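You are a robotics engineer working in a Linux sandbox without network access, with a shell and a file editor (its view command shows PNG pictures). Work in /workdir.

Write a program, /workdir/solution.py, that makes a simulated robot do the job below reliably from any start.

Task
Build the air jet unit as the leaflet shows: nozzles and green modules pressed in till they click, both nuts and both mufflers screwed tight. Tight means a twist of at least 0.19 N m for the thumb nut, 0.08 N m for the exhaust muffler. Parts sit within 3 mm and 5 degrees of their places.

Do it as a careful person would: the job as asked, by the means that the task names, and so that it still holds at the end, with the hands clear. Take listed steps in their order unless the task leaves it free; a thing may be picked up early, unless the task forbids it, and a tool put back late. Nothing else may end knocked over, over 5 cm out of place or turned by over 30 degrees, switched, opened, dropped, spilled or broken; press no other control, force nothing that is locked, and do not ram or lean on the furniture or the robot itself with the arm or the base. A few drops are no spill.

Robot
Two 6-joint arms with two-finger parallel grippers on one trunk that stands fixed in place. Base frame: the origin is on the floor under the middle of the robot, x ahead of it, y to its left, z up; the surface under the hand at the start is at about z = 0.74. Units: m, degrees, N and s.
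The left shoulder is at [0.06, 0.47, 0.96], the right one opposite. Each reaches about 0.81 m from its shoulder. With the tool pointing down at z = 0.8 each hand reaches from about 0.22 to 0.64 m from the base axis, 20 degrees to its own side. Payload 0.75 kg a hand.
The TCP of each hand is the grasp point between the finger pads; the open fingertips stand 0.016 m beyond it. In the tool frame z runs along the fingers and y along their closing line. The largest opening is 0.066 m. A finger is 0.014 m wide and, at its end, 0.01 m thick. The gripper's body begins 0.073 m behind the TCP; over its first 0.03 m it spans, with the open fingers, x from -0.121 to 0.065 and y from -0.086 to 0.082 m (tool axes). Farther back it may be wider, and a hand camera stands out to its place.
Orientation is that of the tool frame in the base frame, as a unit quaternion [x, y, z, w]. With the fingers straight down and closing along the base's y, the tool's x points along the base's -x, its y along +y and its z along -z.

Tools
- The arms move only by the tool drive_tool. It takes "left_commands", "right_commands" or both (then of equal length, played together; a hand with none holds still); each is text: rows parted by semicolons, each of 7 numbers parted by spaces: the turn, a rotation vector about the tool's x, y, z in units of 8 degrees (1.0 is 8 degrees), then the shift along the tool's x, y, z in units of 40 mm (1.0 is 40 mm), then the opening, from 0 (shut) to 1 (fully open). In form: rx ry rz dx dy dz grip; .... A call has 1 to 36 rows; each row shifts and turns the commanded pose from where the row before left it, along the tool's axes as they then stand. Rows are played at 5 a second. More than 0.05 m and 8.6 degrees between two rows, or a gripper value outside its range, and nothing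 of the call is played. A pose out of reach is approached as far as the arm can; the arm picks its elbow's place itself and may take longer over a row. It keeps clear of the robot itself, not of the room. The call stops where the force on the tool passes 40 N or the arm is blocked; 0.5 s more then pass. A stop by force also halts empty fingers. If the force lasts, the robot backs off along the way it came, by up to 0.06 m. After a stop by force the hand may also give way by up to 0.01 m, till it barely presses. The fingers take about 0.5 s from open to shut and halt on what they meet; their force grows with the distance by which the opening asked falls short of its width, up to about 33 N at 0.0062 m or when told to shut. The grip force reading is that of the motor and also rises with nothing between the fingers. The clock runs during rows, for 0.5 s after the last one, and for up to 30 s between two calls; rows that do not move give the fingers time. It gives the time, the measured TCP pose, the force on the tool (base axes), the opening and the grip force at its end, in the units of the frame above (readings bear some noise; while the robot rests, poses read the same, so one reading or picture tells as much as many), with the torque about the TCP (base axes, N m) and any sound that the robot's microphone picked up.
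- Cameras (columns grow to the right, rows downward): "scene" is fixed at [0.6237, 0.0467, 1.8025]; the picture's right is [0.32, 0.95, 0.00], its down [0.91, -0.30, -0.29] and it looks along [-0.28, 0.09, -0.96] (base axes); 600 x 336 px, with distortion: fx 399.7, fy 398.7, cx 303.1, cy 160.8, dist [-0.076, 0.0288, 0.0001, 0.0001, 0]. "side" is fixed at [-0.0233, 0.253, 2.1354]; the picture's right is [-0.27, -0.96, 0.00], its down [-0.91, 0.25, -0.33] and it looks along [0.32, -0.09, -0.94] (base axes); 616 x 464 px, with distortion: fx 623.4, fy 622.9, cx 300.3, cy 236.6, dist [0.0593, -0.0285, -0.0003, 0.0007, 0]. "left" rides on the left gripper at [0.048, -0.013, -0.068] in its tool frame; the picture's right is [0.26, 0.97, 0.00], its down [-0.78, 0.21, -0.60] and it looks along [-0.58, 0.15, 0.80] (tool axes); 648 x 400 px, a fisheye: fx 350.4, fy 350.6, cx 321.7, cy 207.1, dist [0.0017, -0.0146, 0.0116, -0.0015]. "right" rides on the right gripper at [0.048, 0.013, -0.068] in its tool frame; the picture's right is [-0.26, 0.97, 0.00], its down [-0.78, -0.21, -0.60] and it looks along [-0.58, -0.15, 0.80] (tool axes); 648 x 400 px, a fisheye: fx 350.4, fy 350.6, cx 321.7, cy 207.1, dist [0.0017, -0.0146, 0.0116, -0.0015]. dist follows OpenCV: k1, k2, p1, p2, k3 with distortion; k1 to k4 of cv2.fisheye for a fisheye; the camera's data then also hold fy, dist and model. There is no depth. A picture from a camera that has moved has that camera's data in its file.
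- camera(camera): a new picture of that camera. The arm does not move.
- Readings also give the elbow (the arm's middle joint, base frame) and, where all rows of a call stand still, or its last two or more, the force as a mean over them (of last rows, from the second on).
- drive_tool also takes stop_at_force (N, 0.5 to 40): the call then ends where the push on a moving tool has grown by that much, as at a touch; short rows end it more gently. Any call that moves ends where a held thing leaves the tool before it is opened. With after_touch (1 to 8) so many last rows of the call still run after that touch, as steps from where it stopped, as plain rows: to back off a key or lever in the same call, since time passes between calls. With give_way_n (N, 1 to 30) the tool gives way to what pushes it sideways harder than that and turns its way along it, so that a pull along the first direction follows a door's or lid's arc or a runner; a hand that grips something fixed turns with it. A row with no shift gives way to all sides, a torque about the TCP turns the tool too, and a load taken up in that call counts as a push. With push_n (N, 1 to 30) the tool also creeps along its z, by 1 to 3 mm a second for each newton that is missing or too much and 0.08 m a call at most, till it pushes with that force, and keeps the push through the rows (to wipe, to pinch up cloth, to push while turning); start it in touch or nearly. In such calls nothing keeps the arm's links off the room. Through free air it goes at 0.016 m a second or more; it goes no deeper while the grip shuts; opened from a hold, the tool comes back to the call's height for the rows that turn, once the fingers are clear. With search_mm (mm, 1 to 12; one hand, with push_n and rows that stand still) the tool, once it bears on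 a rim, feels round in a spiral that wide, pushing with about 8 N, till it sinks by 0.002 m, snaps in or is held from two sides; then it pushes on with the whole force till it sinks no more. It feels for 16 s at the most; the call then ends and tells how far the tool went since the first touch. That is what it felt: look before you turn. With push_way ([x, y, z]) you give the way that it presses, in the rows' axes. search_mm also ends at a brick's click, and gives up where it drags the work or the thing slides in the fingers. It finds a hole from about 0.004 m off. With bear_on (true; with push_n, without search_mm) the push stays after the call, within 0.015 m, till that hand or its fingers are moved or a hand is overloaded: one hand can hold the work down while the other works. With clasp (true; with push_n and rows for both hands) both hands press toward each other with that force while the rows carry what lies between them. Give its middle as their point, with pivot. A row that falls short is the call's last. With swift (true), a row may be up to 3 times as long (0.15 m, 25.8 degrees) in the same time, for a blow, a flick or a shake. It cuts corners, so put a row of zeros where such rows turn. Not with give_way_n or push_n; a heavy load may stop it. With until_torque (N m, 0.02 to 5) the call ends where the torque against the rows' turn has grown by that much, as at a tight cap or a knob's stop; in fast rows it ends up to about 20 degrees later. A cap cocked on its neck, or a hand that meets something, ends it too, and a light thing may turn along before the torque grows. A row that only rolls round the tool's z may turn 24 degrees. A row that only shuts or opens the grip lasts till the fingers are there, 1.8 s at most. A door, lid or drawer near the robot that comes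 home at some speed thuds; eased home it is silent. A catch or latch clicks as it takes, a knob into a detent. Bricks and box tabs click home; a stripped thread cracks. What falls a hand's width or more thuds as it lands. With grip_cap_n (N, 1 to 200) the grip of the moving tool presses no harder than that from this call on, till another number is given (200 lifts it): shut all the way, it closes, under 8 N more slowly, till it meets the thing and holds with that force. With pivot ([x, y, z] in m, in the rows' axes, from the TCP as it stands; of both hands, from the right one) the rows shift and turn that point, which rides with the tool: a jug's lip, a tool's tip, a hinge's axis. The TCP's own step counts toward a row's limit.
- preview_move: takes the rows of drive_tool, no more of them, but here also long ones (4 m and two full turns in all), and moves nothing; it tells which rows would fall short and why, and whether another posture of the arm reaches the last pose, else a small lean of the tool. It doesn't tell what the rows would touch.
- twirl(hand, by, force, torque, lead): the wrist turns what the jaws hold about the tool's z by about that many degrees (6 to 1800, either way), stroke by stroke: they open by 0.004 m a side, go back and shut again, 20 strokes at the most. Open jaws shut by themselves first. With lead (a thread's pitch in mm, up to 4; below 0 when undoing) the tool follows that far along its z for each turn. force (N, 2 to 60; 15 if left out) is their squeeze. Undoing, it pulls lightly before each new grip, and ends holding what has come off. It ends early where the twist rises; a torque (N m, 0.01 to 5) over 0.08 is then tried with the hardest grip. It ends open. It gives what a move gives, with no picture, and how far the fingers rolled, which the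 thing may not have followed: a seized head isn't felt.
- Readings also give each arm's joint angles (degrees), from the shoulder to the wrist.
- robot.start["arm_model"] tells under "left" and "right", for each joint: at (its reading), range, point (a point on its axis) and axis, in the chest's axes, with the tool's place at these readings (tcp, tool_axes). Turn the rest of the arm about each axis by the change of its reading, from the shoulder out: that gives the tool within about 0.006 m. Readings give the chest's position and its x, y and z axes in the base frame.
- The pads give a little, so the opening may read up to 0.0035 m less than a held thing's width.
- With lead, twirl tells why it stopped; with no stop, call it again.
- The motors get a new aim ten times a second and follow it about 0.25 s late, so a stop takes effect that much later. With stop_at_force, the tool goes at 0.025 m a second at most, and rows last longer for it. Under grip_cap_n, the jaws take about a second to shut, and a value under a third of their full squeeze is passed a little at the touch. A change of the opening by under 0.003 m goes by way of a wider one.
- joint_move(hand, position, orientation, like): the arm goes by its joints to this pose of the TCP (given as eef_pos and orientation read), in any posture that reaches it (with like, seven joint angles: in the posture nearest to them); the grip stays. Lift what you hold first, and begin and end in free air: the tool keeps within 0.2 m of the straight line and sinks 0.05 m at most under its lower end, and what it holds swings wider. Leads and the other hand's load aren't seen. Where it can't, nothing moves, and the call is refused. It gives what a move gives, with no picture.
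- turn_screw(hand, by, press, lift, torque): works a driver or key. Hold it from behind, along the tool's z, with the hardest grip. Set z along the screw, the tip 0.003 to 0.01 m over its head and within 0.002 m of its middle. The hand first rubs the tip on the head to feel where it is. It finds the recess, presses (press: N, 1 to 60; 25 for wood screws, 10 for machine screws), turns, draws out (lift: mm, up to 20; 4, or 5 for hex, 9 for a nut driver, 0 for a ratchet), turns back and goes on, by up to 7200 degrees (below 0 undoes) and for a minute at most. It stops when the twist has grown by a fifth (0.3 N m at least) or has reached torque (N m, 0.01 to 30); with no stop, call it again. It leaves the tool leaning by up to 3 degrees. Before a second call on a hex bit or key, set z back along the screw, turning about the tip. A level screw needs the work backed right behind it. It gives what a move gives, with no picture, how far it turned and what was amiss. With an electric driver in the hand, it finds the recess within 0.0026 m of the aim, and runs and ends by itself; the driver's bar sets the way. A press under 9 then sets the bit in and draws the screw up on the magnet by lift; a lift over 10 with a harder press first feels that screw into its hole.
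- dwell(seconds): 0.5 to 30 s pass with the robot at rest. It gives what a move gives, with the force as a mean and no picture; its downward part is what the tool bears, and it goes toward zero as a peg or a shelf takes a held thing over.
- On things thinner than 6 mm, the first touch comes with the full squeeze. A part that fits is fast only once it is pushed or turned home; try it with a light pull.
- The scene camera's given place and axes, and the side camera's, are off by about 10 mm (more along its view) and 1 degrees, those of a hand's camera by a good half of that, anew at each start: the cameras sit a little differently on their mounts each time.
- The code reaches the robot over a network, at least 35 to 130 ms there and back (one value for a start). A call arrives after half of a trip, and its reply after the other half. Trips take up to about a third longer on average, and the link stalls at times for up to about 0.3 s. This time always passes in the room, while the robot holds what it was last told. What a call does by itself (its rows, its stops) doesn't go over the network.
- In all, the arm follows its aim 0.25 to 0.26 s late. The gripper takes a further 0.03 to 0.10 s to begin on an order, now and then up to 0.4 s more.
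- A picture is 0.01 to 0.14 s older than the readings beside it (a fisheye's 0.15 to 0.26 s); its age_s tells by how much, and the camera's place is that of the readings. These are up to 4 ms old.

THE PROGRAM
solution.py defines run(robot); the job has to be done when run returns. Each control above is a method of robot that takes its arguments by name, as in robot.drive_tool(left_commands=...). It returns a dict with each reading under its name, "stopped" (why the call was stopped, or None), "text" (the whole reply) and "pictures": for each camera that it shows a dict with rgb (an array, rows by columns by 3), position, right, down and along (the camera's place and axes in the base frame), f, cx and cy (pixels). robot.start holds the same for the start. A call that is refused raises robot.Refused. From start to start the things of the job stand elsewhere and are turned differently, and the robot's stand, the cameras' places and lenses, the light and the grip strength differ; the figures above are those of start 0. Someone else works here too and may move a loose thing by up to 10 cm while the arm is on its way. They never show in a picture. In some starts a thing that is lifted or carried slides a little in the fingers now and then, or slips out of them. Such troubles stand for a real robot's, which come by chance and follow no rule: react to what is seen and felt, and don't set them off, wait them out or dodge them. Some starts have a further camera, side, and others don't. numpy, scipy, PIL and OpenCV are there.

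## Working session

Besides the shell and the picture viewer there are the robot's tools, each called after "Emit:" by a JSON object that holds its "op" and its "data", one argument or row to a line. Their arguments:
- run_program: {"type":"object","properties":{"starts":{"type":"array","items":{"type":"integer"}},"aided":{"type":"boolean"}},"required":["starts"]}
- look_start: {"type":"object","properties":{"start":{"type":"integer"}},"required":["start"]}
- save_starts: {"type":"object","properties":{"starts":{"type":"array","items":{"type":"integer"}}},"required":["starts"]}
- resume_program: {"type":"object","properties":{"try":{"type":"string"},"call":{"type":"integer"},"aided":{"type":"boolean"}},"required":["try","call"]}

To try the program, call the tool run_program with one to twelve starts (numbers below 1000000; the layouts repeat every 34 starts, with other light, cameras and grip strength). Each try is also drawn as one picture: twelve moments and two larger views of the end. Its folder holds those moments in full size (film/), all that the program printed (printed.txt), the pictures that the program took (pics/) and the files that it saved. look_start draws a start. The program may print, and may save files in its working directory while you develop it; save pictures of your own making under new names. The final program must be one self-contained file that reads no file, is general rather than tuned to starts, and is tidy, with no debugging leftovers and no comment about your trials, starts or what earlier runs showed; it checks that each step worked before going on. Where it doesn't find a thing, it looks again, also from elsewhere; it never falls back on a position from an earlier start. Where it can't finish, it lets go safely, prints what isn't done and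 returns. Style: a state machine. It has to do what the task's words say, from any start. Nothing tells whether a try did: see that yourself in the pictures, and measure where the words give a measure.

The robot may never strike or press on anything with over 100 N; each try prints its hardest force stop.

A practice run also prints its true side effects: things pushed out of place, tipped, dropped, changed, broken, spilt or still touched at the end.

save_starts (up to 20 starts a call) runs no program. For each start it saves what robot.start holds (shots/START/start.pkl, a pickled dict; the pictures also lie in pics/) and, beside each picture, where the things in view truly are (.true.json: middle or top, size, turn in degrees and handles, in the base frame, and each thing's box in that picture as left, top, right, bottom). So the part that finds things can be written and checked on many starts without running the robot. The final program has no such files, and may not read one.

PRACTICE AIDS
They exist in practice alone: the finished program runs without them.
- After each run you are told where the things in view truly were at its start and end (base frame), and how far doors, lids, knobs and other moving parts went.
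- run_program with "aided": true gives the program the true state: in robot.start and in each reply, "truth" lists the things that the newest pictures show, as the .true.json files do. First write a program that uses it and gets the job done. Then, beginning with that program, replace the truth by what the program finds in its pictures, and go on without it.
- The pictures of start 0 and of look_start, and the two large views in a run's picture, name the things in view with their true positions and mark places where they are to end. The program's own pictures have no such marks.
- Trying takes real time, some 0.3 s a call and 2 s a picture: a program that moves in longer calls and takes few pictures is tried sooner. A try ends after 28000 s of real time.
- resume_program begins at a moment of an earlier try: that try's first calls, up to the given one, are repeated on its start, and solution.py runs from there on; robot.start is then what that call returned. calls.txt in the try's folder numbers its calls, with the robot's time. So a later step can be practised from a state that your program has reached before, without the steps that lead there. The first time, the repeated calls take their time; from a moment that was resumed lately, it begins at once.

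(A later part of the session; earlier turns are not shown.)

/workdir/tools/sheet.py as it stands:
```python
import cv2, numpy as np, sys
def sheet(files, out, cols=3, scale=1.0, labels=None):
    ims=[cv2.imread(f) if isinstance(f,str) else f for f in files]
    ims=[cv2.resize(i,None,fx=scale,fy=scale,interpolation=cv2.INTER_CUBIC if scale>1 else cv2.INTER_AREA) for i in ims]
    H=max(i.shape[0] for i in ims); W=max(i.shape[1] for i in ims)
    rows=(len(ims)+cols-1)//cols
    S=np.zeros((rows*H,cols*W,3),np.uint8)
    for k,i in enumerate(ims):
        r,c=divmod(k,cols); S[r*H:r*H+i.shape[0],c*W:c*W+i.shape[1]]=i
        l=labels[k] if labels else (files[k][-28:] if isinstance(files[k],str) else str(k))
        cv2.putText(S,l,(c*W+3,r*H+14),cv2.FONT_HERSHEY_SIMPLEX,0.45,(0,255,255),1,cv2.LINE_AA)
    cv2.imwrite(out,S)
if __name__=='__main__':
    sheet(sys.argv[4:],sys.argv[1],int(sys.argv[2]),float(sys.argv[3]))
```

Emit:
{"op": "run_program", "data": {
  "starts": [90,95,83,97,80,79,86,100,74,85,68,69]
}}

```text
start 90: the program ran to its end; ended at 2366 s after 847 calls; force stops 0; side effects: none; picture: runs/025_start90/film.png
truly, at the start (base frame, m): valve manifold middle [0.293, 0.192, 0.773], turned -92.0 degrees; solenoid valve middle [0.349, 0.431, 0.756], turned 49.0 degrees; solenoid valve middle [0.469, 0.553, 0.756], turned 163.0 degrees; solenoid valve middle [0.231, 0.431, 0.756], turned 14.0 degrees; solenoid valve middle [0.321, 0.511, 0.756], turned -135.0 degrees; clamp bar middle [0.451, 0.351, 0.745], turned -71.0 degrees; driver module middle [0.286, -0.009, 0.764], turned -102.0 degrees; air nozzle middle [0.34, -0.021, 0.763], turned 168.0 degrees; driver module middle [0.277, -0.055, 0.764], turned -102.0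 degrees; air nozzle middle [0.331, -0.066, 0.763], turned 168.0 degrees; driver module middle [0.268, -0.1, 0.764], turned -102.0 degrees; air nozzle middle [0.322, -0.111, 0.763], turned 168.0 degrees; driver module middle [0.258, -0.145, 0.764], turned -102.0 degrees; air nozzle middle [0.312, -0.156, 0.763], turned 168.0 degrees; thumb nut middle [0.561, 0.286, 0.748], turned -44.0 degrees; exhaust muffler middle [0.385, -0.053, 0.765], turned 168.0 degrees
truly, at the end (base frame, m): valve manifold middle [0.293, 0.192, 0.773], turned -92.0 degrees; solenoid valve middle [0.298, 0.212, 0.777], turned -92.0 degrees; solenoid valve middle [0.297, 0.171, 0.777], turned -93.0 degrees; solenoid valve middle [0.231, 0.431, 0.756], turned 14.0 degrees; solenoid valve middle [0.298, 0.254, 0.777], turned -91.0 degrees; clamp bar middle [0.451, 0.351, 0.745], turned -71.0 degrees; driver module middle [0.286, -0.01, 0.764], turned -102.0 degrees; air nozzle middle [0.355, 0.253, 0.782], turned -166.0 degrees; driver module middle [0.277, -0.055, 0.764], turned -102.0 degrees; air nozzle middle [0.354, 0.211, 0.782], turned -166.0 degrees; driver module middle [0.267, -0.1, 0.764], turned -102.0 degrees; air nozzle middle [0.353, 0.168, 0.783], turned 165.0 degrees; driver module middle [0.258, -0.145, 0.764], turned -102.0 degrees; air nozzle middle [0.351, 0.127, 0.783], turned -106.0 degrees; thumb nut middle [0.561, 0.286, 0.748], turned -44.0 degrees; exhaust muffler middle [0.384, -0.054, 0.765], turned 168.0 degrees
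SETBACK call 450 retrieve the valve was not found
SETBACK call 579 retrieve the valve was not found
SETBACK call 714 retrieve the valve was not found
SETBACK call 844 retrieve the valve was not found
Stopped, since the valve was not found. Not done: fit valve, fit bar, fit nut, fit nut, run down nut, tighten nut, tighten nut, tighten nut, fit module, fit module, fit module, fit module, fit muffler, fit muffler, tighten muffler, tighten muffler.
END calls 847 t 2366.5 pics 223 left 16

start 95: the program ran to its end; ended at 2120 s after 1260 calls; force stops 0; side effects: none; picture: runs/025_start95/film.png
truly, at the start (base frame, m): valve manifold middle [0.515, 0.173, 0.773], turned -177.0 degrees; solenoid valve middle [0.715, 0.439, 0.756], turned 162.0 degrees; solenoid valve middle [0.417, 0.615, 0.756], turned 26.0 degrees; solenoid valve middle [0.395, 0.524, 0.756], turned 117.0 degrees; solenoid valve middle [0.429, 0.32, 0.756], turned -111.0 degrees; clamp bar middle [0.578, 0.388, 0.745], turned -110.0 degrees; driver module middle [0.437, 0.047, 0.764], turned -92.0 degrees; air nozzle middle [0.492, 0.045, 0.763], turned 178.0 degrees; driver module middle [0.435, 0.001, 0.764], turned -92.0 degrees; air nozzle middle [0.49, -0.001, 0.763], turned 178.0 degrees; driver module middle [0.434, -0.045, 0.764], turned -92.0 degrees; air nozzle middle [0.489, -0.047, 0.763], turned 178.0 degrees; driver module middle [0.432, -0.091, 0.764], turned -92.0 degrees; air nozzle middle [0.487, -0.093, 0.763], turned 178.0 degrees; thumb nut middle [0.612, 0.044, 0.748], turned 87.0 degrees; exhaust muffler middle [0.541, 0.021, 0.765], turned 178.0 degrees
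truly, at the end (base frame, m): valve manifold middle [0.515, 0.174, 0.773], turned -177.0 degrees; solenoid valve middle [0.453, 0.166, 0.777], turned -178.0 degrees; solenoid valve middle [0.536, 0.171, 0.777], turned -178.0 degrees; solenoid valve middle [0.578, 0.173, 0.777], turned -177.0 degrees; solenoid valve middle [0.495, 0.168, 0.777], turned -177.0 degrees; clamp bar middle [0.516, 0.157, 0.79], turned -177.0 degrees; driver module middle [0.575, 0.231, 0.78], turned -177.0 degrees; air nozzle middle [0.581, 0.117, 0.783], turned -118.0 degrees; driver module middle [0.533, 0.229, 0.78], turned -177.0 degrees; air nozzle middle [0.539, 0.115, 0.783], turned -176.0 degrees; driver module middle [0.491, 0.227, 0.78], turned -177.0 degrees; air nozzle middle [0.497, 0.113, 0.783], turned 169.0 degrees; driver module middle [0.449, 0.225, 0.78], turned -177.0 degrees; air nozzle middle [0.455, 0.111, 0.783], turned -103.0 degrees; thumb nut middle [0.411, 0.153, 0.803], turned -123.0 degrees; exhaust muffler middle [0.629, 0.226, 0.783], turned 138.0 degrees
SETBACK call 474 set_down the nut did not stay where it was put
SETBACK call 1150 review the manifold is not where it was
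SETBACK call 1254 make_room no hand can take a muffler
SETBACK call 1255 make_room no hand can take a muffler
SETBACK call 1256 make_room no hand can take a muffler
SETBACK call 1257 make_room no hand can take a muffler
Stopped, since no hand can take a muffler. Not done: fit muffler, tighten muffler, tighten muffler.
END calls 1260 t 2120.1 pics 203 left 3

start 83: the program ran to its end; ended at 2081 s after 1236 calls; force stops 0; side effects: none; picture: runs/025_start83/film.png
truly, at the start (base frame, m): valve manifold middle [0.464, 0.151, 0.773], turned -80.0 degrees; solenoid valve middle [0.376, 0.528, 0.756], turned -111.0 degrees; solenoid valve middle [0.653, 0.132, 0.756], turned -17.0 degrees; solenoid valve middle [0.623, 0.021, 0.756], turned 56.0 degrees; solenoid valve middle [0.539, 0.351, 0.756], turned 94.0 degrees; clamp bar middle [0.522, 0.462, 0.745], turned 5.0 degrees; driver module middle [0.36, -0.087, 0.764], turned -68.0 degrees; air nozzle middle [0.411, -0.066, 0.763], turned -158.0 degrees; driver module middle [0.378, -0.13, 0.764], turned -68.0 degrees; air nozzle middle [0.429, -0.109, 0.763], turned -158.0 degrees; driver module middle [0.395, -0.172, 0.764], turned -68.0 degrees; air nozzle middle [0.446, -0.151, 0.763], turned -158.0 degrees; driver module middle [0.413, -0.215, 0.764], turned -68.0 degrees; air nozzle middle [0.464, -0.194, 0.763], turned -158.0 degrees; thumb nut middle [0.601, 0.21, 0.748], turned 83.0 degrees; exhaust muffler middle [0.466, -0.068, 0.765], turned -158.0 degrees
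truly, at the end (base frame, m): valve manifold middle [0.463, 0.153, 0.773], turned -81.0 degrees; solenoid valve middle [0.458, 0.215, 0.777], turned -81.0 degrees; solenoid valve middle [0.476, 0.091, 0.777], turned -81.0 degrees; solenoid valve middle [0.47, 0.133, 0.777], turned -81.0 degrees; solenoid valve middle [0.464, 0.174, 0.777], turned -81.0 degrees; clamp bar middle [0.48, 0.155, 0.79], turned -81.0 degrees; driver module middle [0.399, 0.207, 0.78], turned -82.0 degrees; air nozzle middle [0.513, 0.224, 0.782], turned 175.0 degrees; driver module middle [0.406, 0.165, 0.78], turned -81.0 degrees; air nozzle middle [0.519, 0.183, 0.782], turned 144.0 degrees; driver module middle [0.413, 0.124, 0.78], turned -81.0 degrees; air nozzle middle [0.526, 0.141, 0.782], turned 144.0 degrees; driver module middle [0.419, 0.082, 0.78], turned 99.0 degrees; air nozzle middle [0.532, 0.1, 0.783], turned -140.0 degrees; thumb nut middle [0.463, 0.259, 0.803], turned 123.0 degrees; exhaust muffler middle [0.399, 0.26, 0.781], turned -106.0 degrees
SETBACK call 904 click the module did not go into its seat
END calls 1236 t 2081.3 pics 199 left 0

start 97: the program ran to its end; ended at 2233 s after 1369 calls; force stops 0; side effects: none; picture: runs/025_start97/film.png
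truly, at the start (base frame, m): valve manifold middle [0.465, 0.146, 0.773], turned -82.0 degrees; solenoid valve middle [0.366, 0.394, 0.756], turned -151.0 degrees; solenoid valve middle [0.508, 0.391, 0.756], turned -62.0 degrees; solenoid valve middle [0.447, 0.511, 0.756], turned -75.0 degrees; solenoid valve middle [0.693, 0.318, 0.756], turned 18.0 degrees; clamp bar middle [0.585, 0.172, 0.745], turned -89.0 degrees; driver module middle [0.49, -0.049, 0.764], turned -122.0 degrees; air nozzle middle [0.536, -0.078, 0.763], turned 148.0 degrees; driver module middle [0.465, -0.088, 0.764], turned -122.0 degrees; air nozzle middle [0.512, -0.117, 0.763], turned 148.0 degrees; driver module middle [0.44, -0.127, 0.764], turned -122.0 degrees; air nozzle middle [0.487, -0.156, 0.763], turned 148.0 degrees; driver module middle [0.416, -0.166, 0.764], turned -122.0 degrees; air nozzle middle [0.462, -0.195, 0.763], turned 148.0 degrees; thumb nut middle [0.64, 0.062, 0.748], turned -95.0 degrees; exhaust muffler middle [0.566, -0.124, 0.765], turned 148.0 degrees
truly, at the end (base frame, m): valve manifold middle [0.463, 0.146, 0.773], turned -83.0 degrees; solenoid valve middle [0.459, 0.208, 0.777], turned -83.0 degrees; solenoid valve middle [0.47, 0.126, 0.777], turned -83.0 degrees; solenoid valve middle [0.465, 0.167, 0.777], turned -83.0 degrees; solenoid valve middle [0.475, 0.084, 0.777], turned -83.0 degrees; clamp bar middle [0.479, 0.147, 0.79], turned -83.0 degrees; driver module middle [0.401, 0.201, 0.78], turned -83.0 degrees; air nozzle middle [0.514, 0.216, 0.783], turned -158.0 degrees; driver module middle [0.406, 0.159, 0.78], turned -83.0 degrees; air nozzle middle [0.52, 0.174, 0.783], turned 139.0 degrees; driver module middle [0.412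, 0.118, 0.78], turned -82.0 degrees; air nozzle middle [0.525, 0.133, 0.783], turned 129.0 degrees; driver module middle [0.417, 0.076, 0.78], turned -83.0 degrees; air nozzle middle [0.531, 0.091, 0.783], turned -158.0 degrees; thumb nut middle [0.493, 0.044, 0.803], turned -172.0 degrees; exhaust muffler middle [0.401, 0.254, 0.781], turned -158.0 degrees
SETBACK call 442 lift the nut has left the fingers
SETBACK call 515 sink the nut did not go into its seat
SETBACK call 550 set_down the nut did not stay where it was put
SETBACK call 930 screw the nut is not down in its seat
self.drive(steps + [STILL] * rest, **options):
           ~~~~~~~~~~^^^^^^^^^^^^^^^^^^^^^^^^^^^^^^^^^^^
  File "solution.py", line 770, in drive
    reply = self.note(self.robot.drive_tool(**{self.name + "_commands": rows}, **options))
                      ~~~~~~~~~~~~~~~~~~~~~^^^^^^^^^^^^^^^^^^^^^^^^^^^^^^^^^^^^^^^^^^^^^^
  File "solution.py", line 34, in call
    r = f(**k); s.n += 1; s.t = r.get('t', s.t); s.truth = r.get('truth', s.truth)
    return self._answer()
           ~~~~~~~~~~~~^^
Refused: row 1 steps farther than a row can; nothing moved

SETBACK call 977 screw row 1 steps farther than a row can; nothing moved
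END calls 1368 t 2232.8 pics 211 left 0

start 80: the program ran to its end; ended at 1688 s after 1023 calls; force stops 0; side effects: none; picture: runs/025_start80/film.png
truly, at the start (base frame, m): valve manifold middle [0.414, 0.16, 0.773], turned -90.0 degrees; solenoid valve middle [0.569, 0.12, 0.756], turned 177.0 degrees; solenoid valve middle [0.365, 0.385, 0.756], turned -86.0 degrees; solenoid valve middle [0.61, 0.311, 0.756], turned -1.0 degrees; solenoid valve middle [0.467, 0.386, 0.756], turned 16.0 degrees; clamp bar middle [0.617, 0.048, 0.745], turned 88.0 degrees; driver module middle [0.318, -0.036, 0.764], turned -82.0 degrees; air nozzle middle [0.372, -0.028, 0.763], turned -172.0 degrees; driver module middle [0.324, -0.082, 0.764], turned -82.0 degrees; air nozzle middle [0.379, -0.074, 0.763], turned -172.0 degrees; driver module middle [0.331, -0.127, 0.764], turned -82.0 degrees; air nozzle middle [0.386, -0.119, 0.763], turned -172.0 degrees; driver module middle [0.338, -0.173, 0.764], turned -82.0 degrees; air nozzle middle [0.392, -0.165, 0.763], turned -172.0 degrees; thumb nut middle [0.62, 0.208, 0.748], turned 56.0 degrees; exhaust muffler middle [0.425, -0.044, 0.765], turned -172.0 degrees
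truly, at the end (base frame, m): valve manifold middle [0.414, 0.16, 0.773], turned -90.0 degrees; solenoid valve middle [0.418, 0.097, 0.777], turned -91.0 degrees; solenoid valve middle [0.418, 0.222, 0.777], turned -90.0 degrees; solenoid valve middle [0.418, 0.138, 0.777], turned -89.0 degrees; solenoid valve middle [0.419, 0.18, 0.777], turned -90.0 degrees; clamp bar middle [0.43, 0.16, 0.79], turned 90.0 degrees; driver module middle [0.36, 0.223, 0.78], turned -90.0 degrees; air nozzle middle [0.474, 0.223, 0.782], turned -135.0 degrees; driver module middle [0.36, 0.181, 0.78], turned 90.0 degrees; air nozzle middle [0.474, 0.181, 0.783], turned -177.0 degrees; driver module middle [0.36, 0.139, 0.78], turned 90.0 degrees; air nozzle middle [0.474, 0.139, 0.782], turned 28.0 degrees; driver module middle [0.36, 0.097, 0.78], turned -90.0 degrees; air nozzle middle [0.474, 0.097, 0.782], turned 135.0 degrees; thumb nut middle [0.431, 0.265, 0.803], turned 81.0 degrees; exhaust muffler middle [0.368, 0.276, 0.781], turned 165.0 degrees
END calls 1023 t 1687.7 pics 182 left 0

start 79: the program ran to its end; ended at 3092 s after 1571 calls; force stops 0; side effects: none; picture: runs/025_start79/film.png
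truly, at the start (base frame, m): valve manifold middle [0.47, 0.14, 0.773], turned 2.0 degrees; solenoid valve middle [0.421, 0.372, 0.756], turned -12.0 degrees; solenoid valve middle [0.568, 0.332, 0.756], turned 87.0 degrees; solenoid valve middle [0.466, 0.458, 0.756], turned 62.0 degrees; solenoid valve middle [0.667, 0.162, 0.756], turned 77.0 degrees; clamp bar middle [0.662, 0.36, 0.745], turned -73.0 degrees; driver module middle [0.353, 0.009, 0.764], turned -86.0 degrees; air nozzle middle [0.408, 0.013, 0.763], turned -176.0 degrees; driver module middle [0.356, -0.036, 0.764], turned -86.0 degrees; air nozzle middle [0.411, -0.033, 0.763], turned -176.0 degrees; driver module middle [0.359, -0.082, 0.764], turned -86.0 degrees; air nozzle middle [0.414, -0.079, 0.763], turned -176.0 degrees; driver module middle [0.362, -0.128, 0.764], turned -86.0 degrees; air nozzle middle [0.417, -0.125, 0.763], turned -176.0 degrees; thumb nut middle [0.547, -0.041, 0.748], turned -54.0 degrees; exhaust muffler middle [0.46, -0.007, 0.765], turned -176.0 degrees
truly, at the end (base frame, m): valve manifold middle [0.471, 0.14, 0.773], turned 2.0 degrees; solenoid valve middle [0.408, 0.142, 0.777], turned 2.0 degrees; solenoid valve middle [0.492, 0.145, 0.777], turned 4.0 degrees; solenoid valve middle [0.45, 0.143, 0.777], turned 2.0 degrees; solenoid valve middle [0.534, 0.146, 0.777], turned 2.0 degrees; clamp bar middle [0.471, 0.156, 0.79], turned 2.0 degrees; driver module middle [0.41, 0.083, 0.78], turned -178.0 degrees; air nozzle middle [0.406, 0.198, 0.783], turned -163.0 degrees; driver module middle [0.451, 0.084, 0.781], turned -178.0 degrees; air nozzle middle [0.448, 0.199, 0.783], turned -133.0 degrees; driver module middle [0.492, 0.091, 0.787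], turned 2.0 degrees; air nozzle middle [0.49, 0.201, 0.783], turned -89.0 degrees; driver module middle [0.535, 0.087, 0.78], turned 3.0 degrees; air nozzle middle [0.532, 0.202, 0.783], turned -36.0 degrees; thumb nut middle [0.365, 0.153, 0.803], turned -45.0 degrees; exhaust muffler middle [0.356, 0.089, 0.783], turned 27.0 degrees
SETBACK call 339 sink the valve did not go into its seat
SETBACK call 358 sink the valve did not go into its seat
SETBACK call 908 align the manifold is not where it was
SETBACK call 919 review the module is not in its seat
SETBACK call 963 align the manifold is not where it was
SETBACK call 975 align the manifold is not where it was
SETBACK call 987 align the manifold is not where it was
SETBACK call 1024 align the manifold is not where it was
SETBACK call 1031 align the manifold is not where it was
SETBACK call 1042 align the manifold is not where it was
SETBACK call 1049 align the manifold is not where it was
SETBACK call 1056 align the manifold is not where it was
SETBACK call 1063 align the manifold is not where it was
SETBACK call 1085 review the manifold is not where it was
SETBACK call 1290 review the manifold is not where it was
SETBACK call 1371 approach the muffler is not where it was
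SETBACK call 1378 approach the muffler is not where it was
SETBACK call 1390 haul the muffler is not where it was
SETBACK call 1470 review the manifold is not where it was
SETBACK call 1567 make_room no hand can take a muffler
SETBACK call 1568 make_room no hand can take a muffler
Stopped, since no hand can take a muffler. Not done: fit muffler, tighten muffler, tighten muffler.
END calls 1571 t 3092.0 pics 322 left 3

start 86: the program ran to its end; ended at 1947 s after 1089 calls; force stops 0; side effects: none; picture: runs/025_start86/film.png
truly, at the start (base frame, m): valve manifold middle [0.408, 0.15, 0.773], turned -89.0 degrees; solenoid valve middle [0.542, 0.329, 0.756], turned -23.0 degrees; solenoid valve middle [0.497, 0.473, 0.756], turned -124.0 degrees; solenoid valve middle [0.545, 0.11, 0.756], turned 85.0 degrees; solenoid valve middle [0.647, 0.296, 0.756], turned 141.0 degrees; clamp bar middle [0.634, 0.134, 0.745], turned 73.0 degrees; driver module middle [0.407, -0.027, 0.764], turned -91.0 degrees; air nozzle middle [0.462, -0.027, 0.763], turned 179.0 degrees; driver module middle [0.406, -0.073, 0.764], turned -91.0 degrees; air nozzle middle [0.461, -0.073, 0.763], turned 179.0 degrees; driver module middle [0.406, -0.119, 0.764], turned -91.0 degrees; air nozzle middle [0.461, -0.119, 0.763], turned 179.0 degrees; driver module middle [0.405, -0.165, 0.764], turned -91.0 degrees; air nozzle middle [0.46, -0.165, 0.763], turned 179.0 degrees; thumb nut middle [0.573, -0.024, 0.748], turned -1.0 degrees; exhaust muffler middle [0.511, -0.051, 0.765], turned 179.0 degrees
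truly, at the end (base frame, m): valve manifold middle [0.393, 0.161, 0.773], turned -96.0 degrees; solenoid valve middle [0.4, 0.181, 0.777], turned -96.0 degrees; solenoid valve middle [0.405, 0.223, 0.777], turned -96.0 degrees; solenoid valve middle [0.395, 0.14, 0.777], turned -96.0 degrees; solenoid valve middle [0.391, 0.097, 0.777], turned -97.0 degrees; clamp bar middle [0.409, 0.159, 0.79], turned -96.0 degrees; driver module middle [0.346, 0.229, 0.78], turned -96.0 degrees; air nozzle middle [0.46, 0.217, 0.783], turned 98.0 degrees; driver module middle [0.342, 0.188, 0.78], turned 84.0 degrees; air nozzle middle [0.455, 0.175, 0.783], turned 68.0 degrees; driver module middle [0.337, 0.146, 0.78], turned 84.0 degrees; air nozzle middle [0.451, 0.133, 0.783], turned 69.0 degrees; driver module middle [0.332, 0.104, 0.78], turned 84.0 degrees; air nozzle middle [0.446, 0.091, 0.783], turned 127.0 degrees; thumb nut middle [0.398, 0.055, 0.803], turned -143.0 degrees; exhaust muffler middle [0.36, 0.281, 0.781], turned -142.0 degrees
SETBACK call 346 approach the valve is not where it was
SETBACK call 626 screw the manifold is not where it was
SETBACK call 635 screw the manifold is not where it was
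SETBACK call 644 screw the manifold is not where it was
SETBACK call 653 screw the manifold is not where it was
SETBACK call 662 screw the manifold is not where it was
SETBACK call 1014 screw the fingers did not get the muffler
SETBACK call 1020 screw the left hand was stopped on its way
END calls 1089 t 1947.1 pics 201 left 0

start 100: the program ran to its end; ended at 1890 s after 1110 calls; force stops 0; side effects: none; picture: runs/025_start100/film.png
truly, at the start (base frame, m): valve manifold middle [0.457, 0.185, 0.773], turned -99.0 degrees; solenoid valve middle [0.617, 0.303, 0.756], turned -55.0 degrees; solenoid valve middle [0.552, 0.491, 0.756], turned 98.0 degrees; solenoid valve middle [0.536, 0.379, 0.756], turned -75.0 degrees; solenoid valve middle [0.385, 0.456, 0.756], turned 45.0 degrees; clamp bar middle [0.628, 0.1, 0.745], turned -91.0 degrees; driver module middle [0.388, -0.014, 0.764], turned -96.0 degrees; air nozzle middle [0.443, -0.02, 0.763], turned 174.0 degrees; driver module middle [0.383, -0.06, 0.764], turned -96.0 degrees; air nozzle middle [0.438, -0.066, 0.763], turned 174.0 degrees; driver module middle [0.378, -0.105, 0.764], turned -96.0 degrees; air nozzle middle [0.433, -0.111, 0.763], turned 174.0 degrees; driver module middle [0.373, -0.151, 0.764], turned -96.0 degrees; air nozzle middle [0.428, -0.157, 0.763], turned 174.0 degrees; thumb nut middle [0.613, -0.076, 0.748], turned 48.0 degrees; exhaust muffler middle [0.49, -0.048, 0.765], turned 174.0 degrees
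truly, at the end (base frame, m): valve manifold middle [0.456, 0.185, 0.773], turned -99.0 degrees; solenoid valve middle [0.451, 0.122, 0.777], turned -99.0 degrees; solenoid valve middle [0.457, 0.163, 0.777], turned -98.0 degrees; solenoid valve middle [0.464, 0.205, 0.777], turned -99.0 degrees; solenoid valve middle [0.47, 0.246, 0.777], turned -99.0 degrees; clamp bar middle [0.473, 0.183, 0.79], turned -99.0 degrees; driver module middle [0.412, 0.255, 0.78], turned -99.0 degrees; air nozzle middle [0.525, 0.238, 0.783], turned -158.0 degrees; driver module middle [0.405, 0.214, 0.78], turned -99.0 degrees; air nozzle middle [0.519, 0.197, 0.782], turned 140.0 degrees; driver module middle [0.399, 0.172, 0.78], turned -99.0 degrees; air nozzle middle [0.512, 0.155, 0.783], turned 126.0 degrees; driver module middle [0.393, 0.131, 0.78], turned -99.0 degrees; air nozzle middle [0.506, 0.114, 0.783], turned -173.0 degrees; thumb nut middle [0.488, 0.286, 0.803], turned 149.0 degrees; exhaust muffler middle [0.427, 0.307, 0.781], turned -139.0 degrees
SETBACK call 269 sink the valve did not go into its seat
END calls 1110 t 1889.7 pics 197 left 0

start 74: the program ran to its end; ended at 1874 s after 1001 calls; force stops 0; side effects: none; picture: runs/025_start74/film.png
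truly, at the start (base frame, m): valve manifold middle [0.354, 0.148, 0.773], turned 90.0 degrees; solenoid valve middle [0.551, 0.304, 0.756], turned 47.0 degrees; solenoid valve middle [0.368, 0.494, 0.756], turned 156.0 degrees; solenoid valve middle [0.385, 0.386, 0.756], turned -137.0 degrees; solenoid valve middle [0.467, 0.423, 0.756], turned 27.0 degrees; clamp bar middle [0.521, 0.142, 0.745], turned 123.0 degrees; driver module middle [0.282, -0.118, 0.764], turned -64.0 degrees; air nozzle middle [0.331, -0.094, 0.763], turned -154.0 degrees; driver module middle [0.302, -0.159, 0.764], turned -64.0 degrees; air nozzle middle [0.351, -0.135, 0.763], turned -154.0 degrees; driver module middle [0.322, -0.201, 0.764], turned -64.0 degrees; air nozzle middle [0.371, -0.177, 0.763], turned -154.0 degrees; driver module middle [0.342, -0.242, 0.764], turned -64.0 degrees; air nozzle middle [0.392, -0.218, 0.763], turned -154.0 degrees; thumb nut middle [0.561, -0.159, 0.748], turned -136.0 degrees; exhaust muffler middle [0.386, -0.093, 0.765], turned -154.0 degrees
truly, at the end (base frame, m): valve manifold middle [0.354, 0.148, 0.773], turned 90.0 degrees; solenoid valve middle [0.351, 0.169, 0.777], turned 91.0 degrees; solenoid valve middle [0.35, 0.085, 0.777], turned 91.0 degrees; solenoid valve middle [0.351, 0.21, 0.777], turned 90.0 degrees; solenoid valve middle [0.351, 0.126, 0.777], turned 90.0 degrees; clamp bar middle [0.338, 0.148, 0.79], turned 90.0 degrees; driver module middle [0.41, 0.084, 0.78], turned 90.0 degrees; air nozzle middle [0.294, 0.085, 0.783], turned 180.0 degrees; driver module middle [0.41, 0.126, 0.78], turned -90.0 degrees; air nozzle middle [0.294, 0.127, 0.783], turned -151.0 degrees; driver module middle [0.41, 0.168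, 0.78], turned -90.0 degrees; air nozzle middle [0.294, 0.169, 0.783], turned -165.0 degrees; driver module middle [0.41, 0.21, 0.78], turned 90.0 degrees; air nozzle middle [0.294, 0.211, 0.783], turned -60.0 degrees; thumb nut middle [0.338, 0.253, 0.803], turned -100.0 degrees; exhaust muffler middle [0.401, 0.031, 0.783], turned 176.0 degrees
SETBACK call 275 approach the valve is not where it was
SETBACK call 281 approach the valve is not where it was
SETBACK call 907 screw the manifold is not where it was
SETBACK call 916 screw the manifold is not where it was
SETBACK call 925 screw the manifold is not where it was
SETBACK call 934 screw the manifold is not where it was
SETBACK call 943 screw the manifold is not where it was
SETBACK call 952 screw the manifold is not where it was
SETBACK call 961 screw the manifold is not where it was
SETBACK call 970 screw the manifold is not where it was
SETBACK call 979 screw the manifold is not where it was
SETBACK call 988 screw the manifold is not where it was
SETBACK call 997 screw the manifold is not where it was
Stopped, since the manifold is not where it was. Not done: tighten muffler, tighten muffler.
END calls 1001 t 1873.6 pics 212 left 2

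start 85: the program ran to its end; ended at 1545 s after 965 calls; force stops 0; side effects: none; picture: runs/025_start85/film.png
truly, at the start (base frame, m): valve manifold middle [0.34, 0.162, 0.773], turned 100.0 degrees; solenoid valve middle [0.369, 0.467, 0.756], turned 140.0 degrees; solenoid valve middle [0.458, 0.477, 0.756], turned 36.0 degrees; solenoid valve middle [0.295, 0.401, 0.756], turned -9.0 degrees; solenoid valve middle [0.481, 0.258, 0.756], turned -5.0 degrees; clamp bar middle [0.549, 0.27, 0.745], turned -90.0 degrees; driver module middle [0.273, -0.07, 0.764], turned -66.0 degrees; air nozzle middle [0.323, -0.047, 0.763], turned -156.0 degrees; driver module middle [0.292, -0.112, 0.764], turned -66.0 degrees; air nozzle middle [0.342, -0.089, 0.763], turned -156.0 degrees; driver module middle [0.31, -0.154, 0.764], turned -66.0 degrees; air nozzle middle [0.361, -0.132, 0.763], turned -156.0 degrees; driver module middle [0.329, -0.196, 0.764], turned -66.0 degrees; air nozzle middle [0.379, -0.174, 0.763], turned -156.0 degrees; thumb nut middle [0.475, 0.138, 0.748], turned 37.0 degrees; exhaust muffler middle [0.378, -0.048, 0.765], turned -156.0 degrees
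truly, at the end (base frame, m): valve manifold middle [0.34, 0.162, 0.773], turned 100.0 degrees; solenoid valve middle [0.34, 0.141, 0.777], turned 101.0 degrees; solenoid valve middle [0.333, 0.182, 0.777], turned 100.0 degrees; solenoid valve middle [0.348, 0.1, 0.777], turned 100.0 degrees; solenoid valve middle [0.325, 0.223, 0.777], turned 100.0 degrees; clamp bar middle [0.324, 0.159, 0.79], turned -80.0 degrees; driver module middle [0.406, 0.11, 0.78], turned -80.0 degrees; air nozzle middle [0.293, 0.089, 0.783], turned -94.0 degrees; driver module middle [0.399, 0.152, 0.78], turned -80.0 degrees; air nozzle middle [0.285, 0.131, 0.782], turned 100.0 degrees; driver module middle [0.391, 0.193, 0.78], turned -80.0 degrees; air nozzle middle [0.277, 0.172, 0.783], turned 102.0 degrees; driver module middle [0.383, 0.234, 0.78], turned -80.0 degrees; air nozzle middle [0.27, 0.213, 0.782], turned -171.0 degrees; thumb nut middle [0.343, 0.056, 0.803], turned 35.0 degrees; exhaust muffler middle [0.407, 0.057, 0.781], turned -154.0 degrees
SETBACK call 291 approach the valve is not where it was
END calls 965 t 1544.8 pics 168 left 0

start 68: the program ran to its end; ended at 1692 s after 970 calls; force stops 0; side effects: none; picture: runs/025_start68/film.png
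truly, at the start (base frame, m): valve manifold middle [0.369, 0.171, 0.773], turned 68.0 degrees; solenoid valve middle [0.432, 0.552, 0.756], turned 164.0 degrees; solenoid valve middle [0.358, 0.386, 0.756], turned 155.0 degrees; solenoid valve middle [0.551, 0.079, 0.756], turned -119.0 degrees; solenoid valve middle [0.452, 0.396, 0.756], turned 72.0 degrees; clamp bar middle [0.559, 0.261, 0.745], turned 87.0 degrees; driver module middle [0.354, -0.036, 0.764], turned -109.0 degrees; air nozzle middle [0.406, -0.054, 0.763], turned 161.0 degrees; driver module middle [0.339, -0.08, 0.764], turned -109.0 degrees; air nozzle middle [0.392, -0.097, 0.763], turned 161.0 degrees; driver module middle [0.325, -0.123, 0.764], turned -109.0 degrees; air nozzle middle [0.377, -0.141, 0.763], turned 161.0 degrees; driver module middle [0.31, -0.167, 0.764], turned -109.0 degrees; air nozzle middle [0.362, -0.185, 0.763], turned 161.0 degrees; thumb nut middle [0.529, -0.017, 0.748], turned -170.0 degrees; exhaust muffler middle [0.446, -0.092, 0.765], turned 161.0 degrees
truly, at the end (base frame, m): valve manifold middle [0.368, 0.172, 0.773], turned 68.0 degrees; solenoid valve middle [0.372, 0.192, 0.777], turned 68.0 degrees; solenoid valve middle [0.34, 0.115, 0.777], turned 68.0 degrees; solenoid valve middle [0.388, 0.231, 0.777], turned 68.0 degrees; solenoid valve middle [0.356, 0.153, 0.777], turned 68.0 degrees; clamp bar middle [0.353, 0.178, 0.79], turned 68.0 degrees; driver module middle [0.395, 0.093, 0.78], turned -113.0 degrees; air nozzle middle [0.289, 0.136, 0.783], turned -126.0 degrees; driver module middle [0.411, 0.131, 0.78], turned -112.0 degrees; air nozzle middle [0.304, 0.175, 0.782], turned -82.0 degrees; driver module middle [0.427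, 0.17, 0.78], turned -112.0 degrees; air nozzle middle [0.32, 0.214, 0.783], turned 143.0 degrees; driver module middle [0.443, 0.209, 0.78], turned 68.0 degrees; air nozzle middle [0.336, 0.253, 0.783], turned 98.0 degrees; thumb nut middle [0.313, 0.081, 0.803], turned -139.0 degrees; exhaust muffler middle [0.368, 0.047, 0.781], turned 173.0 degrees
SETBACK call 313 approach the valve is not where it was
END calls 970 t 1691.5 pics 181 left 0

start 69: the program ran to its end; ended at 1703 s after 965 calls; force stops 0; side effects: none; picture: runs/025_start69/film.png
truly, at the start (base frame, m): valve manifold middle [0.378, 0.212, 0.773], turned -100.0 degrees; solenoid valve middle [0.337, 0.42, 0.756], turned -152.0 degrees; solenoid valve middle [0.411, 0.419, 0.756], turned 96.0 degrees; solenoid valve middle [0.434, 0.526, 0.756], turned -43.0 degrees; solenoid valve middle [0.513, 0.453, 0.756], turned -161.0 degrees; clamp bar middle [0.543, 0.275, 0.745], turned 96.0 degrees; driver module middle [0.457, -0.038, 0.764], turned -97.0 degrees; air nozzle middle [0.512, -0.044, 0.763], turned 173.0 degrees; driver module middle [0.452, -0.083, 0.764], turned -97.0 degrees; air nozzle middle [0.506, -0.09, 0.763], turned 173.0 degrees; driver module middle [0.446, -0.129, 0.764], turned -97.0 degrees; air nozzle middle [0.501, -0.135, 0.763], turned 173.0 degrees; driver module middle [0.441, -0.175, 0.764], turned -97.0 degrees; air nozzle middle [0.495, -0.181, 0.763], turned 173.0 degrees; thumb nut middle [0.576, 0.051, 0.748], turned 90.0 degrees; exhaust muffler middle [0.559, -0.073, 0.765], turned 173.0 degrees
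truly, at the end (base frame, m): valve manifold middle [0.377, 0.212, 0.773], turned -99.0 degrees; solenoid valve middle [0.392, 0.273, 0.777], turned -99.0 degrees; solenoid valve middle [0.384, 0.232, 0.777], turned -100.0 degrees; solenoid valve middle [0.378, 0.191, 0.777], turned -100.0 degrees; solenoid valve middle [0.371, 0.149, 0.777], turned -100.0 degrees; clamp bar middle [0.393, 0.209, 0.79], turned 80.0 degrees; driver module middle [0.334, 0.283, 0.78], turned -99.0 degrees; air nozzle middle [0.447, 0.264, 0.782], turned -130.0 degrees; driver module middle [0.327, 0.241, 0.78], turned -99.0 degrees; air nozzle middle [0.44, 0.223, 0.782], turned 139.0 degrees; driver module middle [0.32, 0.2, 0.78], turned -100.0 degrees; air nozzle middle [0.433, 0.181, 0.782], turned 123.0 degrees; driver module middle [0.313, 0.159, 0.78], turned -99.0 degrees; air nozzle middle [0.426, 0.14, 0.782], turned -160.0 degrees; thumb nut middle [0.375, 0.106, 0.803], turned 55.0 degrees; exhaust muffler middle [0.35, 0.334, 0.781], turned -130.0 degrees
END calls 965 t 1702.6 pics 186 left 0
```

```bash
cd /workdir; cat tools/lg.sh; tools/lg.sh 025_start74 885 926 170
```

```text
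#!/bin/bash
# lg.sh run from to [width]: log between two call numbers, without joint lines
awk -v a=$2 -v b=$3 '/^ +J /{n=$2; next} /^STATE/{n=$4} n>=a && n<=b' /workdir/runs/$1/log.txt | sed 's/the commanded pose is now the measured one//; s/ tool went since the first touch//' | cut -c1-${4:-150}
   pic 176 call 886 left
   load muffler 1.0 40 [-0.22 -0.01 -0.26] [ 0.05  0.23 -0.02] 
STATE carry call 886 t 1544.9 fit muffler
   drop 0.0 [408.63 263.78 762.3 ] True
STATE align call 886 t 1544.9 fit muffler
   pic 177 call 889 left
   obs manifold 0.64 261 [-0.38  0.38  0.56] [ 0.   -0.07  0.09]
   load muffler 1.0 32 [-0.16 -0.01 -0.3 ] [-0.02  0.32 -0.  ] 
   settled 2 [-0.01  0.37 -0.76] [-0.18 -0.02 -0.06]
   pic 178 call 894 left
   obs manifold 0.58 190 [-0.05 -0.03  0.16] [-0.03 -0.06  0.03]
   load muffler 0.94 31 [-0.19 -0.01 -0.4 ] [-0.    0.64 -0.02] 
   aligned [-0.3   0.24 -0.86 -0.42 -0.34 -0.12]
STATE sink call 894 t 1554.6 fit muffler
   lower 5.86 5.59 [0.5 0.1 2.3]
   lower 1.36 3.0 [-1.4  1.2  9.9]
   pic 179 call 897 left
   obs manifold 0.55 148 [ 0.03 -0.01  0.23] [-0.04 -0.06 -0.01]
   load muffler 0.97 38 [-0.28 -0.03 -0.38] [ 0.14  1.08 -0.02] 
   sunk [-0.08  0.05  3.15  0.12  1.07  0.05]
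STATE start_thread call 897 t 1557.3 fit muffler
STATE release call 898 t 1559.7 fit muffler
STATE review call 900 t 1562.9 fit muffler
   pic 180 call 901 left
   obs manifold 0.61 478 [ 2.86 -0.72  0.46] [-0.01 -0.28 -0.13]
   part muffler 1.0 36 [-0.13  0.16  0.32] [-0.2  -0.04  0.03]
STATE choose call 901 t 1562.9 tighten muffler
STATE screw call 901 t 1562.9 tighten muffler
   strokes left 0.0 320 645
   pic 181 call 905 left
   obs manifold 0.54 397 [ 1.   -1.    0.19] [ 0.08 -0.06 -0.07]
   pic 182 call 907 left
   obs manifold 0.45 257 [ 0.23 -0.23 -0.31] [ 0.09 -0.04  0.01]
   obs manifold 0.45 258 [ 0.23 -0.23 -0.35] [ 0.12 -0.03  0.01]
SETBACK call 907 screw the manifold is not where it was
STATE recover call 907 t 1578.2 tighten muffler
STATE search call 908 t 1582.0 tighten muffler
   pic 183 call 911 left
   sighted manifold 0.66 0.36 0.14 90.0
   sighted manifold 0.38 0.33 0.15 270.0
   obs manifold 0.86 972 [-1.3   0.7  -0.17] [ 0.14 -0.13 -0.02]
   obs manifold 0.86 960 [-1.71  3.37 -0.17] [ 0.13 -0.12 -0.34]
   obs manifold 0.27 366 [-1.8  -2.53  0.11] [-0.04 -0.12 -0.37]
   obs manifold 0.86 972 [-1.3   0.7  -0.17] [ 0.14 -0.13 -0.02]
found manifold [362.06 147.99] 89.68
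STATE choose call 911 t 1589.7 tighten muffler
STATE screw call 911 t 1589.7 tighten muffler
   strokes left 0.0 320 645
   pic 184 call 914 left
   obs manifold 0.52 396 [ 2.28 -1.12  0.47] [ 0.03 -0.06 -0.  ]
   pic 185 call 916 left
   obs manifold 0.47 279 [ 0.99 -0.45 -0.07] [ 0.06 -0.1  -0.06]
   obs manifold 0.47 277 [ 0.97 -0.45 -0.13] [ 0.11 -0.08 -0.06]
SETBACK call 916 screw the manifold is not where it was
STATE recover call 916 t 1606.1 tighten muffler
STATE search call 917 t 1610.1 tighten muffler
   pic 186 call 920 left
   sighted manifold 0.66 0.36 0.14 90.0
   sighted manifold 0.38 0.33 0.15 270.0
   obs manifold 0.86 951 [-0.61  0.34  0.7 ] [ 0.08 -0.16 -0.06]
   obs manifold 0.86 958 [-1.44  2.71  0.7 ] [ 0.09 -0.19 -0.43]
   obs manifold 0.23 346 [-1.38 -3.17  0.57] [-0.07 -0.16 -0.44]
   obs manifold 0.86 958 [-1.44  2.71  0.7 ] [ 0.09 -0.19 -0.43]
found manifold [361.89 147.7 ] 89.59
STATE choose call 920 t 1617.8 tighten muffler
STATE screw call 920 t 1617.8 tighten muffler
   strokes left 0.0 320 645
   pic 187 call 923 left
   obs manifold 0.53 389 [ 2.21 -0.83  0.36] [ 0.04 -0.08  0.03]
   pic 188 call 925 left
   obs manifold 0.48 269 [ 0.56  0.16 -0.33] [ 0.09 -0.04  0.  ]
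   obs manifold 0.48 271 [ 0.57  0.17 -0.35] [ 0.11 -0.03  0.01]
SETBACK call 925 screw the manifold is not where it was
STATE recover call 925 t 1634.3 tighten muffler
STATE search call 926 t 1638.0 tighten muffler
```

```bash
cd /workdir; grep -n "STATE\|found\|sighted\|SETB\|ahead" runs/025_start90/log.txt | sed -n 1,75p | cut -c1-120 | grep -v "fit nozzle"
```

```text
9:   sighted manifold 0.75 0.29 0.2 270.0
10:   sighted manifold 0.64 0.19 0.2 90.0
14:   sighted manifold 0.57 0.09 0.06 85.0
15:   sighted manifold 0.49 0.61 0.32 215.0
19:found manifold [295.09 202.25] -88.87
20:   sighted tray 0.86 0.33 -0.07 350.0
21:   sighted tray 0.5 0.22 -0.05 170.0
27:   sighted tray 0.74 0.33 -0.1 355.0
28:   sighted tray 0.4 0.23 0.0 170.0
33:found tray [324.72 -79.4 ] -7.18
105:   sighted valve 0.96 0.23 0.43 15.0
106:   sighted valve 0.92 0.35 0.43 45.0
112:   sighted valve 0.88 0.35 0.43 60.0
113:   sighted valve 0.87 0.32 0.51 240.0
120:found valve [323.29 513.37] -134.6
121:   sighted valve 0.96 0.23 0.43 15.0
122:   sighted valve 0.92 0.35 0.43 45.0
125:   sighted valve 0.88 0.32 0.51 240.0
126:   sighted valve 0.88 0.35 0.43 45.0
133:found valve [351.94 433.25] 49.42
134:   sighted valve 0.96 0.23 0.43 15.0
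135:   sighted valve 0.92 0.35 0.43 45.0
138:   sighted valve 0.88 0.35 0.43 60.0
139:   sighted valve 0.88 0.32 0.5 240.0
144:   sighted valve 0.88 0.47 0.56 150.0
145:   sighted valve 0.57 0.47 0.53 345.0
151:found valve [472.69 554.4 ] 163.5
152:   sighted valve 0.96 0.23 0.43 15.0
153:   sighted valve 0.92 0.35 0.43 45.0
157:   sighted valve 0.88 0.32 0.51 240.0
158:   sighted valve 0.87 0.35 0.43 60.0
162:   sighted valve 0.91 0.35 0.43 45.0
163:   sighted valve 0.88 0.32 0.51 240.0
170:   sighted valve 0.42 0.44 -0.35 225.0
171:   sighted valve 0.42 0.41 -0.34 105.0
180:   sighted valve 0.97 0.23 0.43 15.0
181:   sighted valve 0.93 0.35 0.43 45.0
185:   sighted valve 0.88 0.35 0.43 45.0
186:   sighted valve 0.87 0.32 0.51 240.0
190:   sighted valve 0.9 0.35 0.43 45.0
191:   sighted valve 0.88 0.32 0.51 240.0
198:   sighted valve 0.42 0.44 -0.35 225.0
199:   sighted valve 0.42 0.41 -0.35 120.0
207:   sighted valve 0.53 0.42 -0.36 45.0
208:   sighted valve 0.53 0.44 -0.39 210.0
213:   sighted valve 0.48 0.44 -0.34 225.0
214:   sighted valve 0.47 0.41 -0.35 45.0
222:   sighted valve 0.5 0.45 -0.36 300.0
223:   sighted valve 0.49 0.41 -0.35 45.0
231:   sighted valve 0.56 0.4 -0.34 120.0
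232:   sighted valve 0.52 0.37 -0.34 120.0
243:   sighted valve 0.65 0.43 -0.33 210.0
244:   sighted valve 0.45 0.44 -0.36 30.0
250:   sighted valve 0.51 0.44 -0.38 225.0
251:   sighted valve 0.5 0.41 -0.35 45.0
259:   sighted valve 0.54 0.4 -0.34 120.0
260:   sighted valve 0.52 0.44 -0.35 300.0
271:   sighted valve 0.78 0.47 0.56 150.0
272:   sighted valve 0.67 0.35 0.43 30.0
276:   sighted valve 0.88 0.35 0.43 45.0
277:   sighted valve 0.84 0.32 0.51 240.0
280:   sighted valve 0.89 0.47 0.56 150.0
281:   sighted valve 0.57 0.46 0.53 330.0
303:   sighted bar 1.0 0.45 0.36 110.0
304:   sighted bar 0.52 0.41 0.47 110.0
308:   sighted bar 0.94 0.45 0.36 110.0
309:   sighted bar 0.52 0.41 0.47 110.0
314:found bar [454.42 352.36] 108.76
315:   sighted nut 0.99 0.55 0.22 0.0
316:   sighted nut 0.98 0.56 0.29 0.0
319:   sighted nut 1.0 0.55 0.22 0.0
320:   sighted nut 1.0 0.56 0.29 0.0
```

```bash
cd /workdir; python3 tools/sheet.py /tmp/s.png 3 1.0 runs/025_start74/o181_p.jpg runs/025_start74/o182_p.jpg runs/025_start74/o179_p.jpg runs/025_start90/o015_p.jpg runs/025_start90/o016_p.jpg runs/025_start90/o019_p.jpg; sed -n 105,112p runs/025_start90/log.txt | cut -c1-150; grep -n "pic 1[5-9] " runs/025_start90/log.txt
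```

```text
   sighted valve 0.96 0.23 0.43 15.0
   sighted valve 0.92 0.35 0.43 45.0
      J 57 r 17 [ 87.76 -14.1   43.48  -0.96  61.22  -3.72] [ 0.35 -0.72 -0.18  0.02  0.25 -0.02] 66.1
      J 58 r 0 [ 87.76 -14.03  43.42  -0.97  61.38  -3.71] [ 0.34 -0.79 -0.12  0.02  0.09 -0.03] 66.1
      J 59 l 19 [ -6.61 -12.5   48.61  -3.98  54.24   2.49] [ 0.6  -0.2  -0.01 -0.07  0.14  0.42] 65.7
      J 60 l 0 [ -6.37 -12.57  48.65  -3.98  54.28   2.73] [ 0.37 -0.13 -0.06 -0.07  0.1   0.19] 65.7
   pic 15 call 61 left
   sighted valve 0.88 0.35 0.43 60.0
111:   pic 15 call 61 left
124:   pic 16 call 63 left
137:   pic 17 call 65 left
143:   pic 18 call 68 left
156:   pic 19 call 71 left
```

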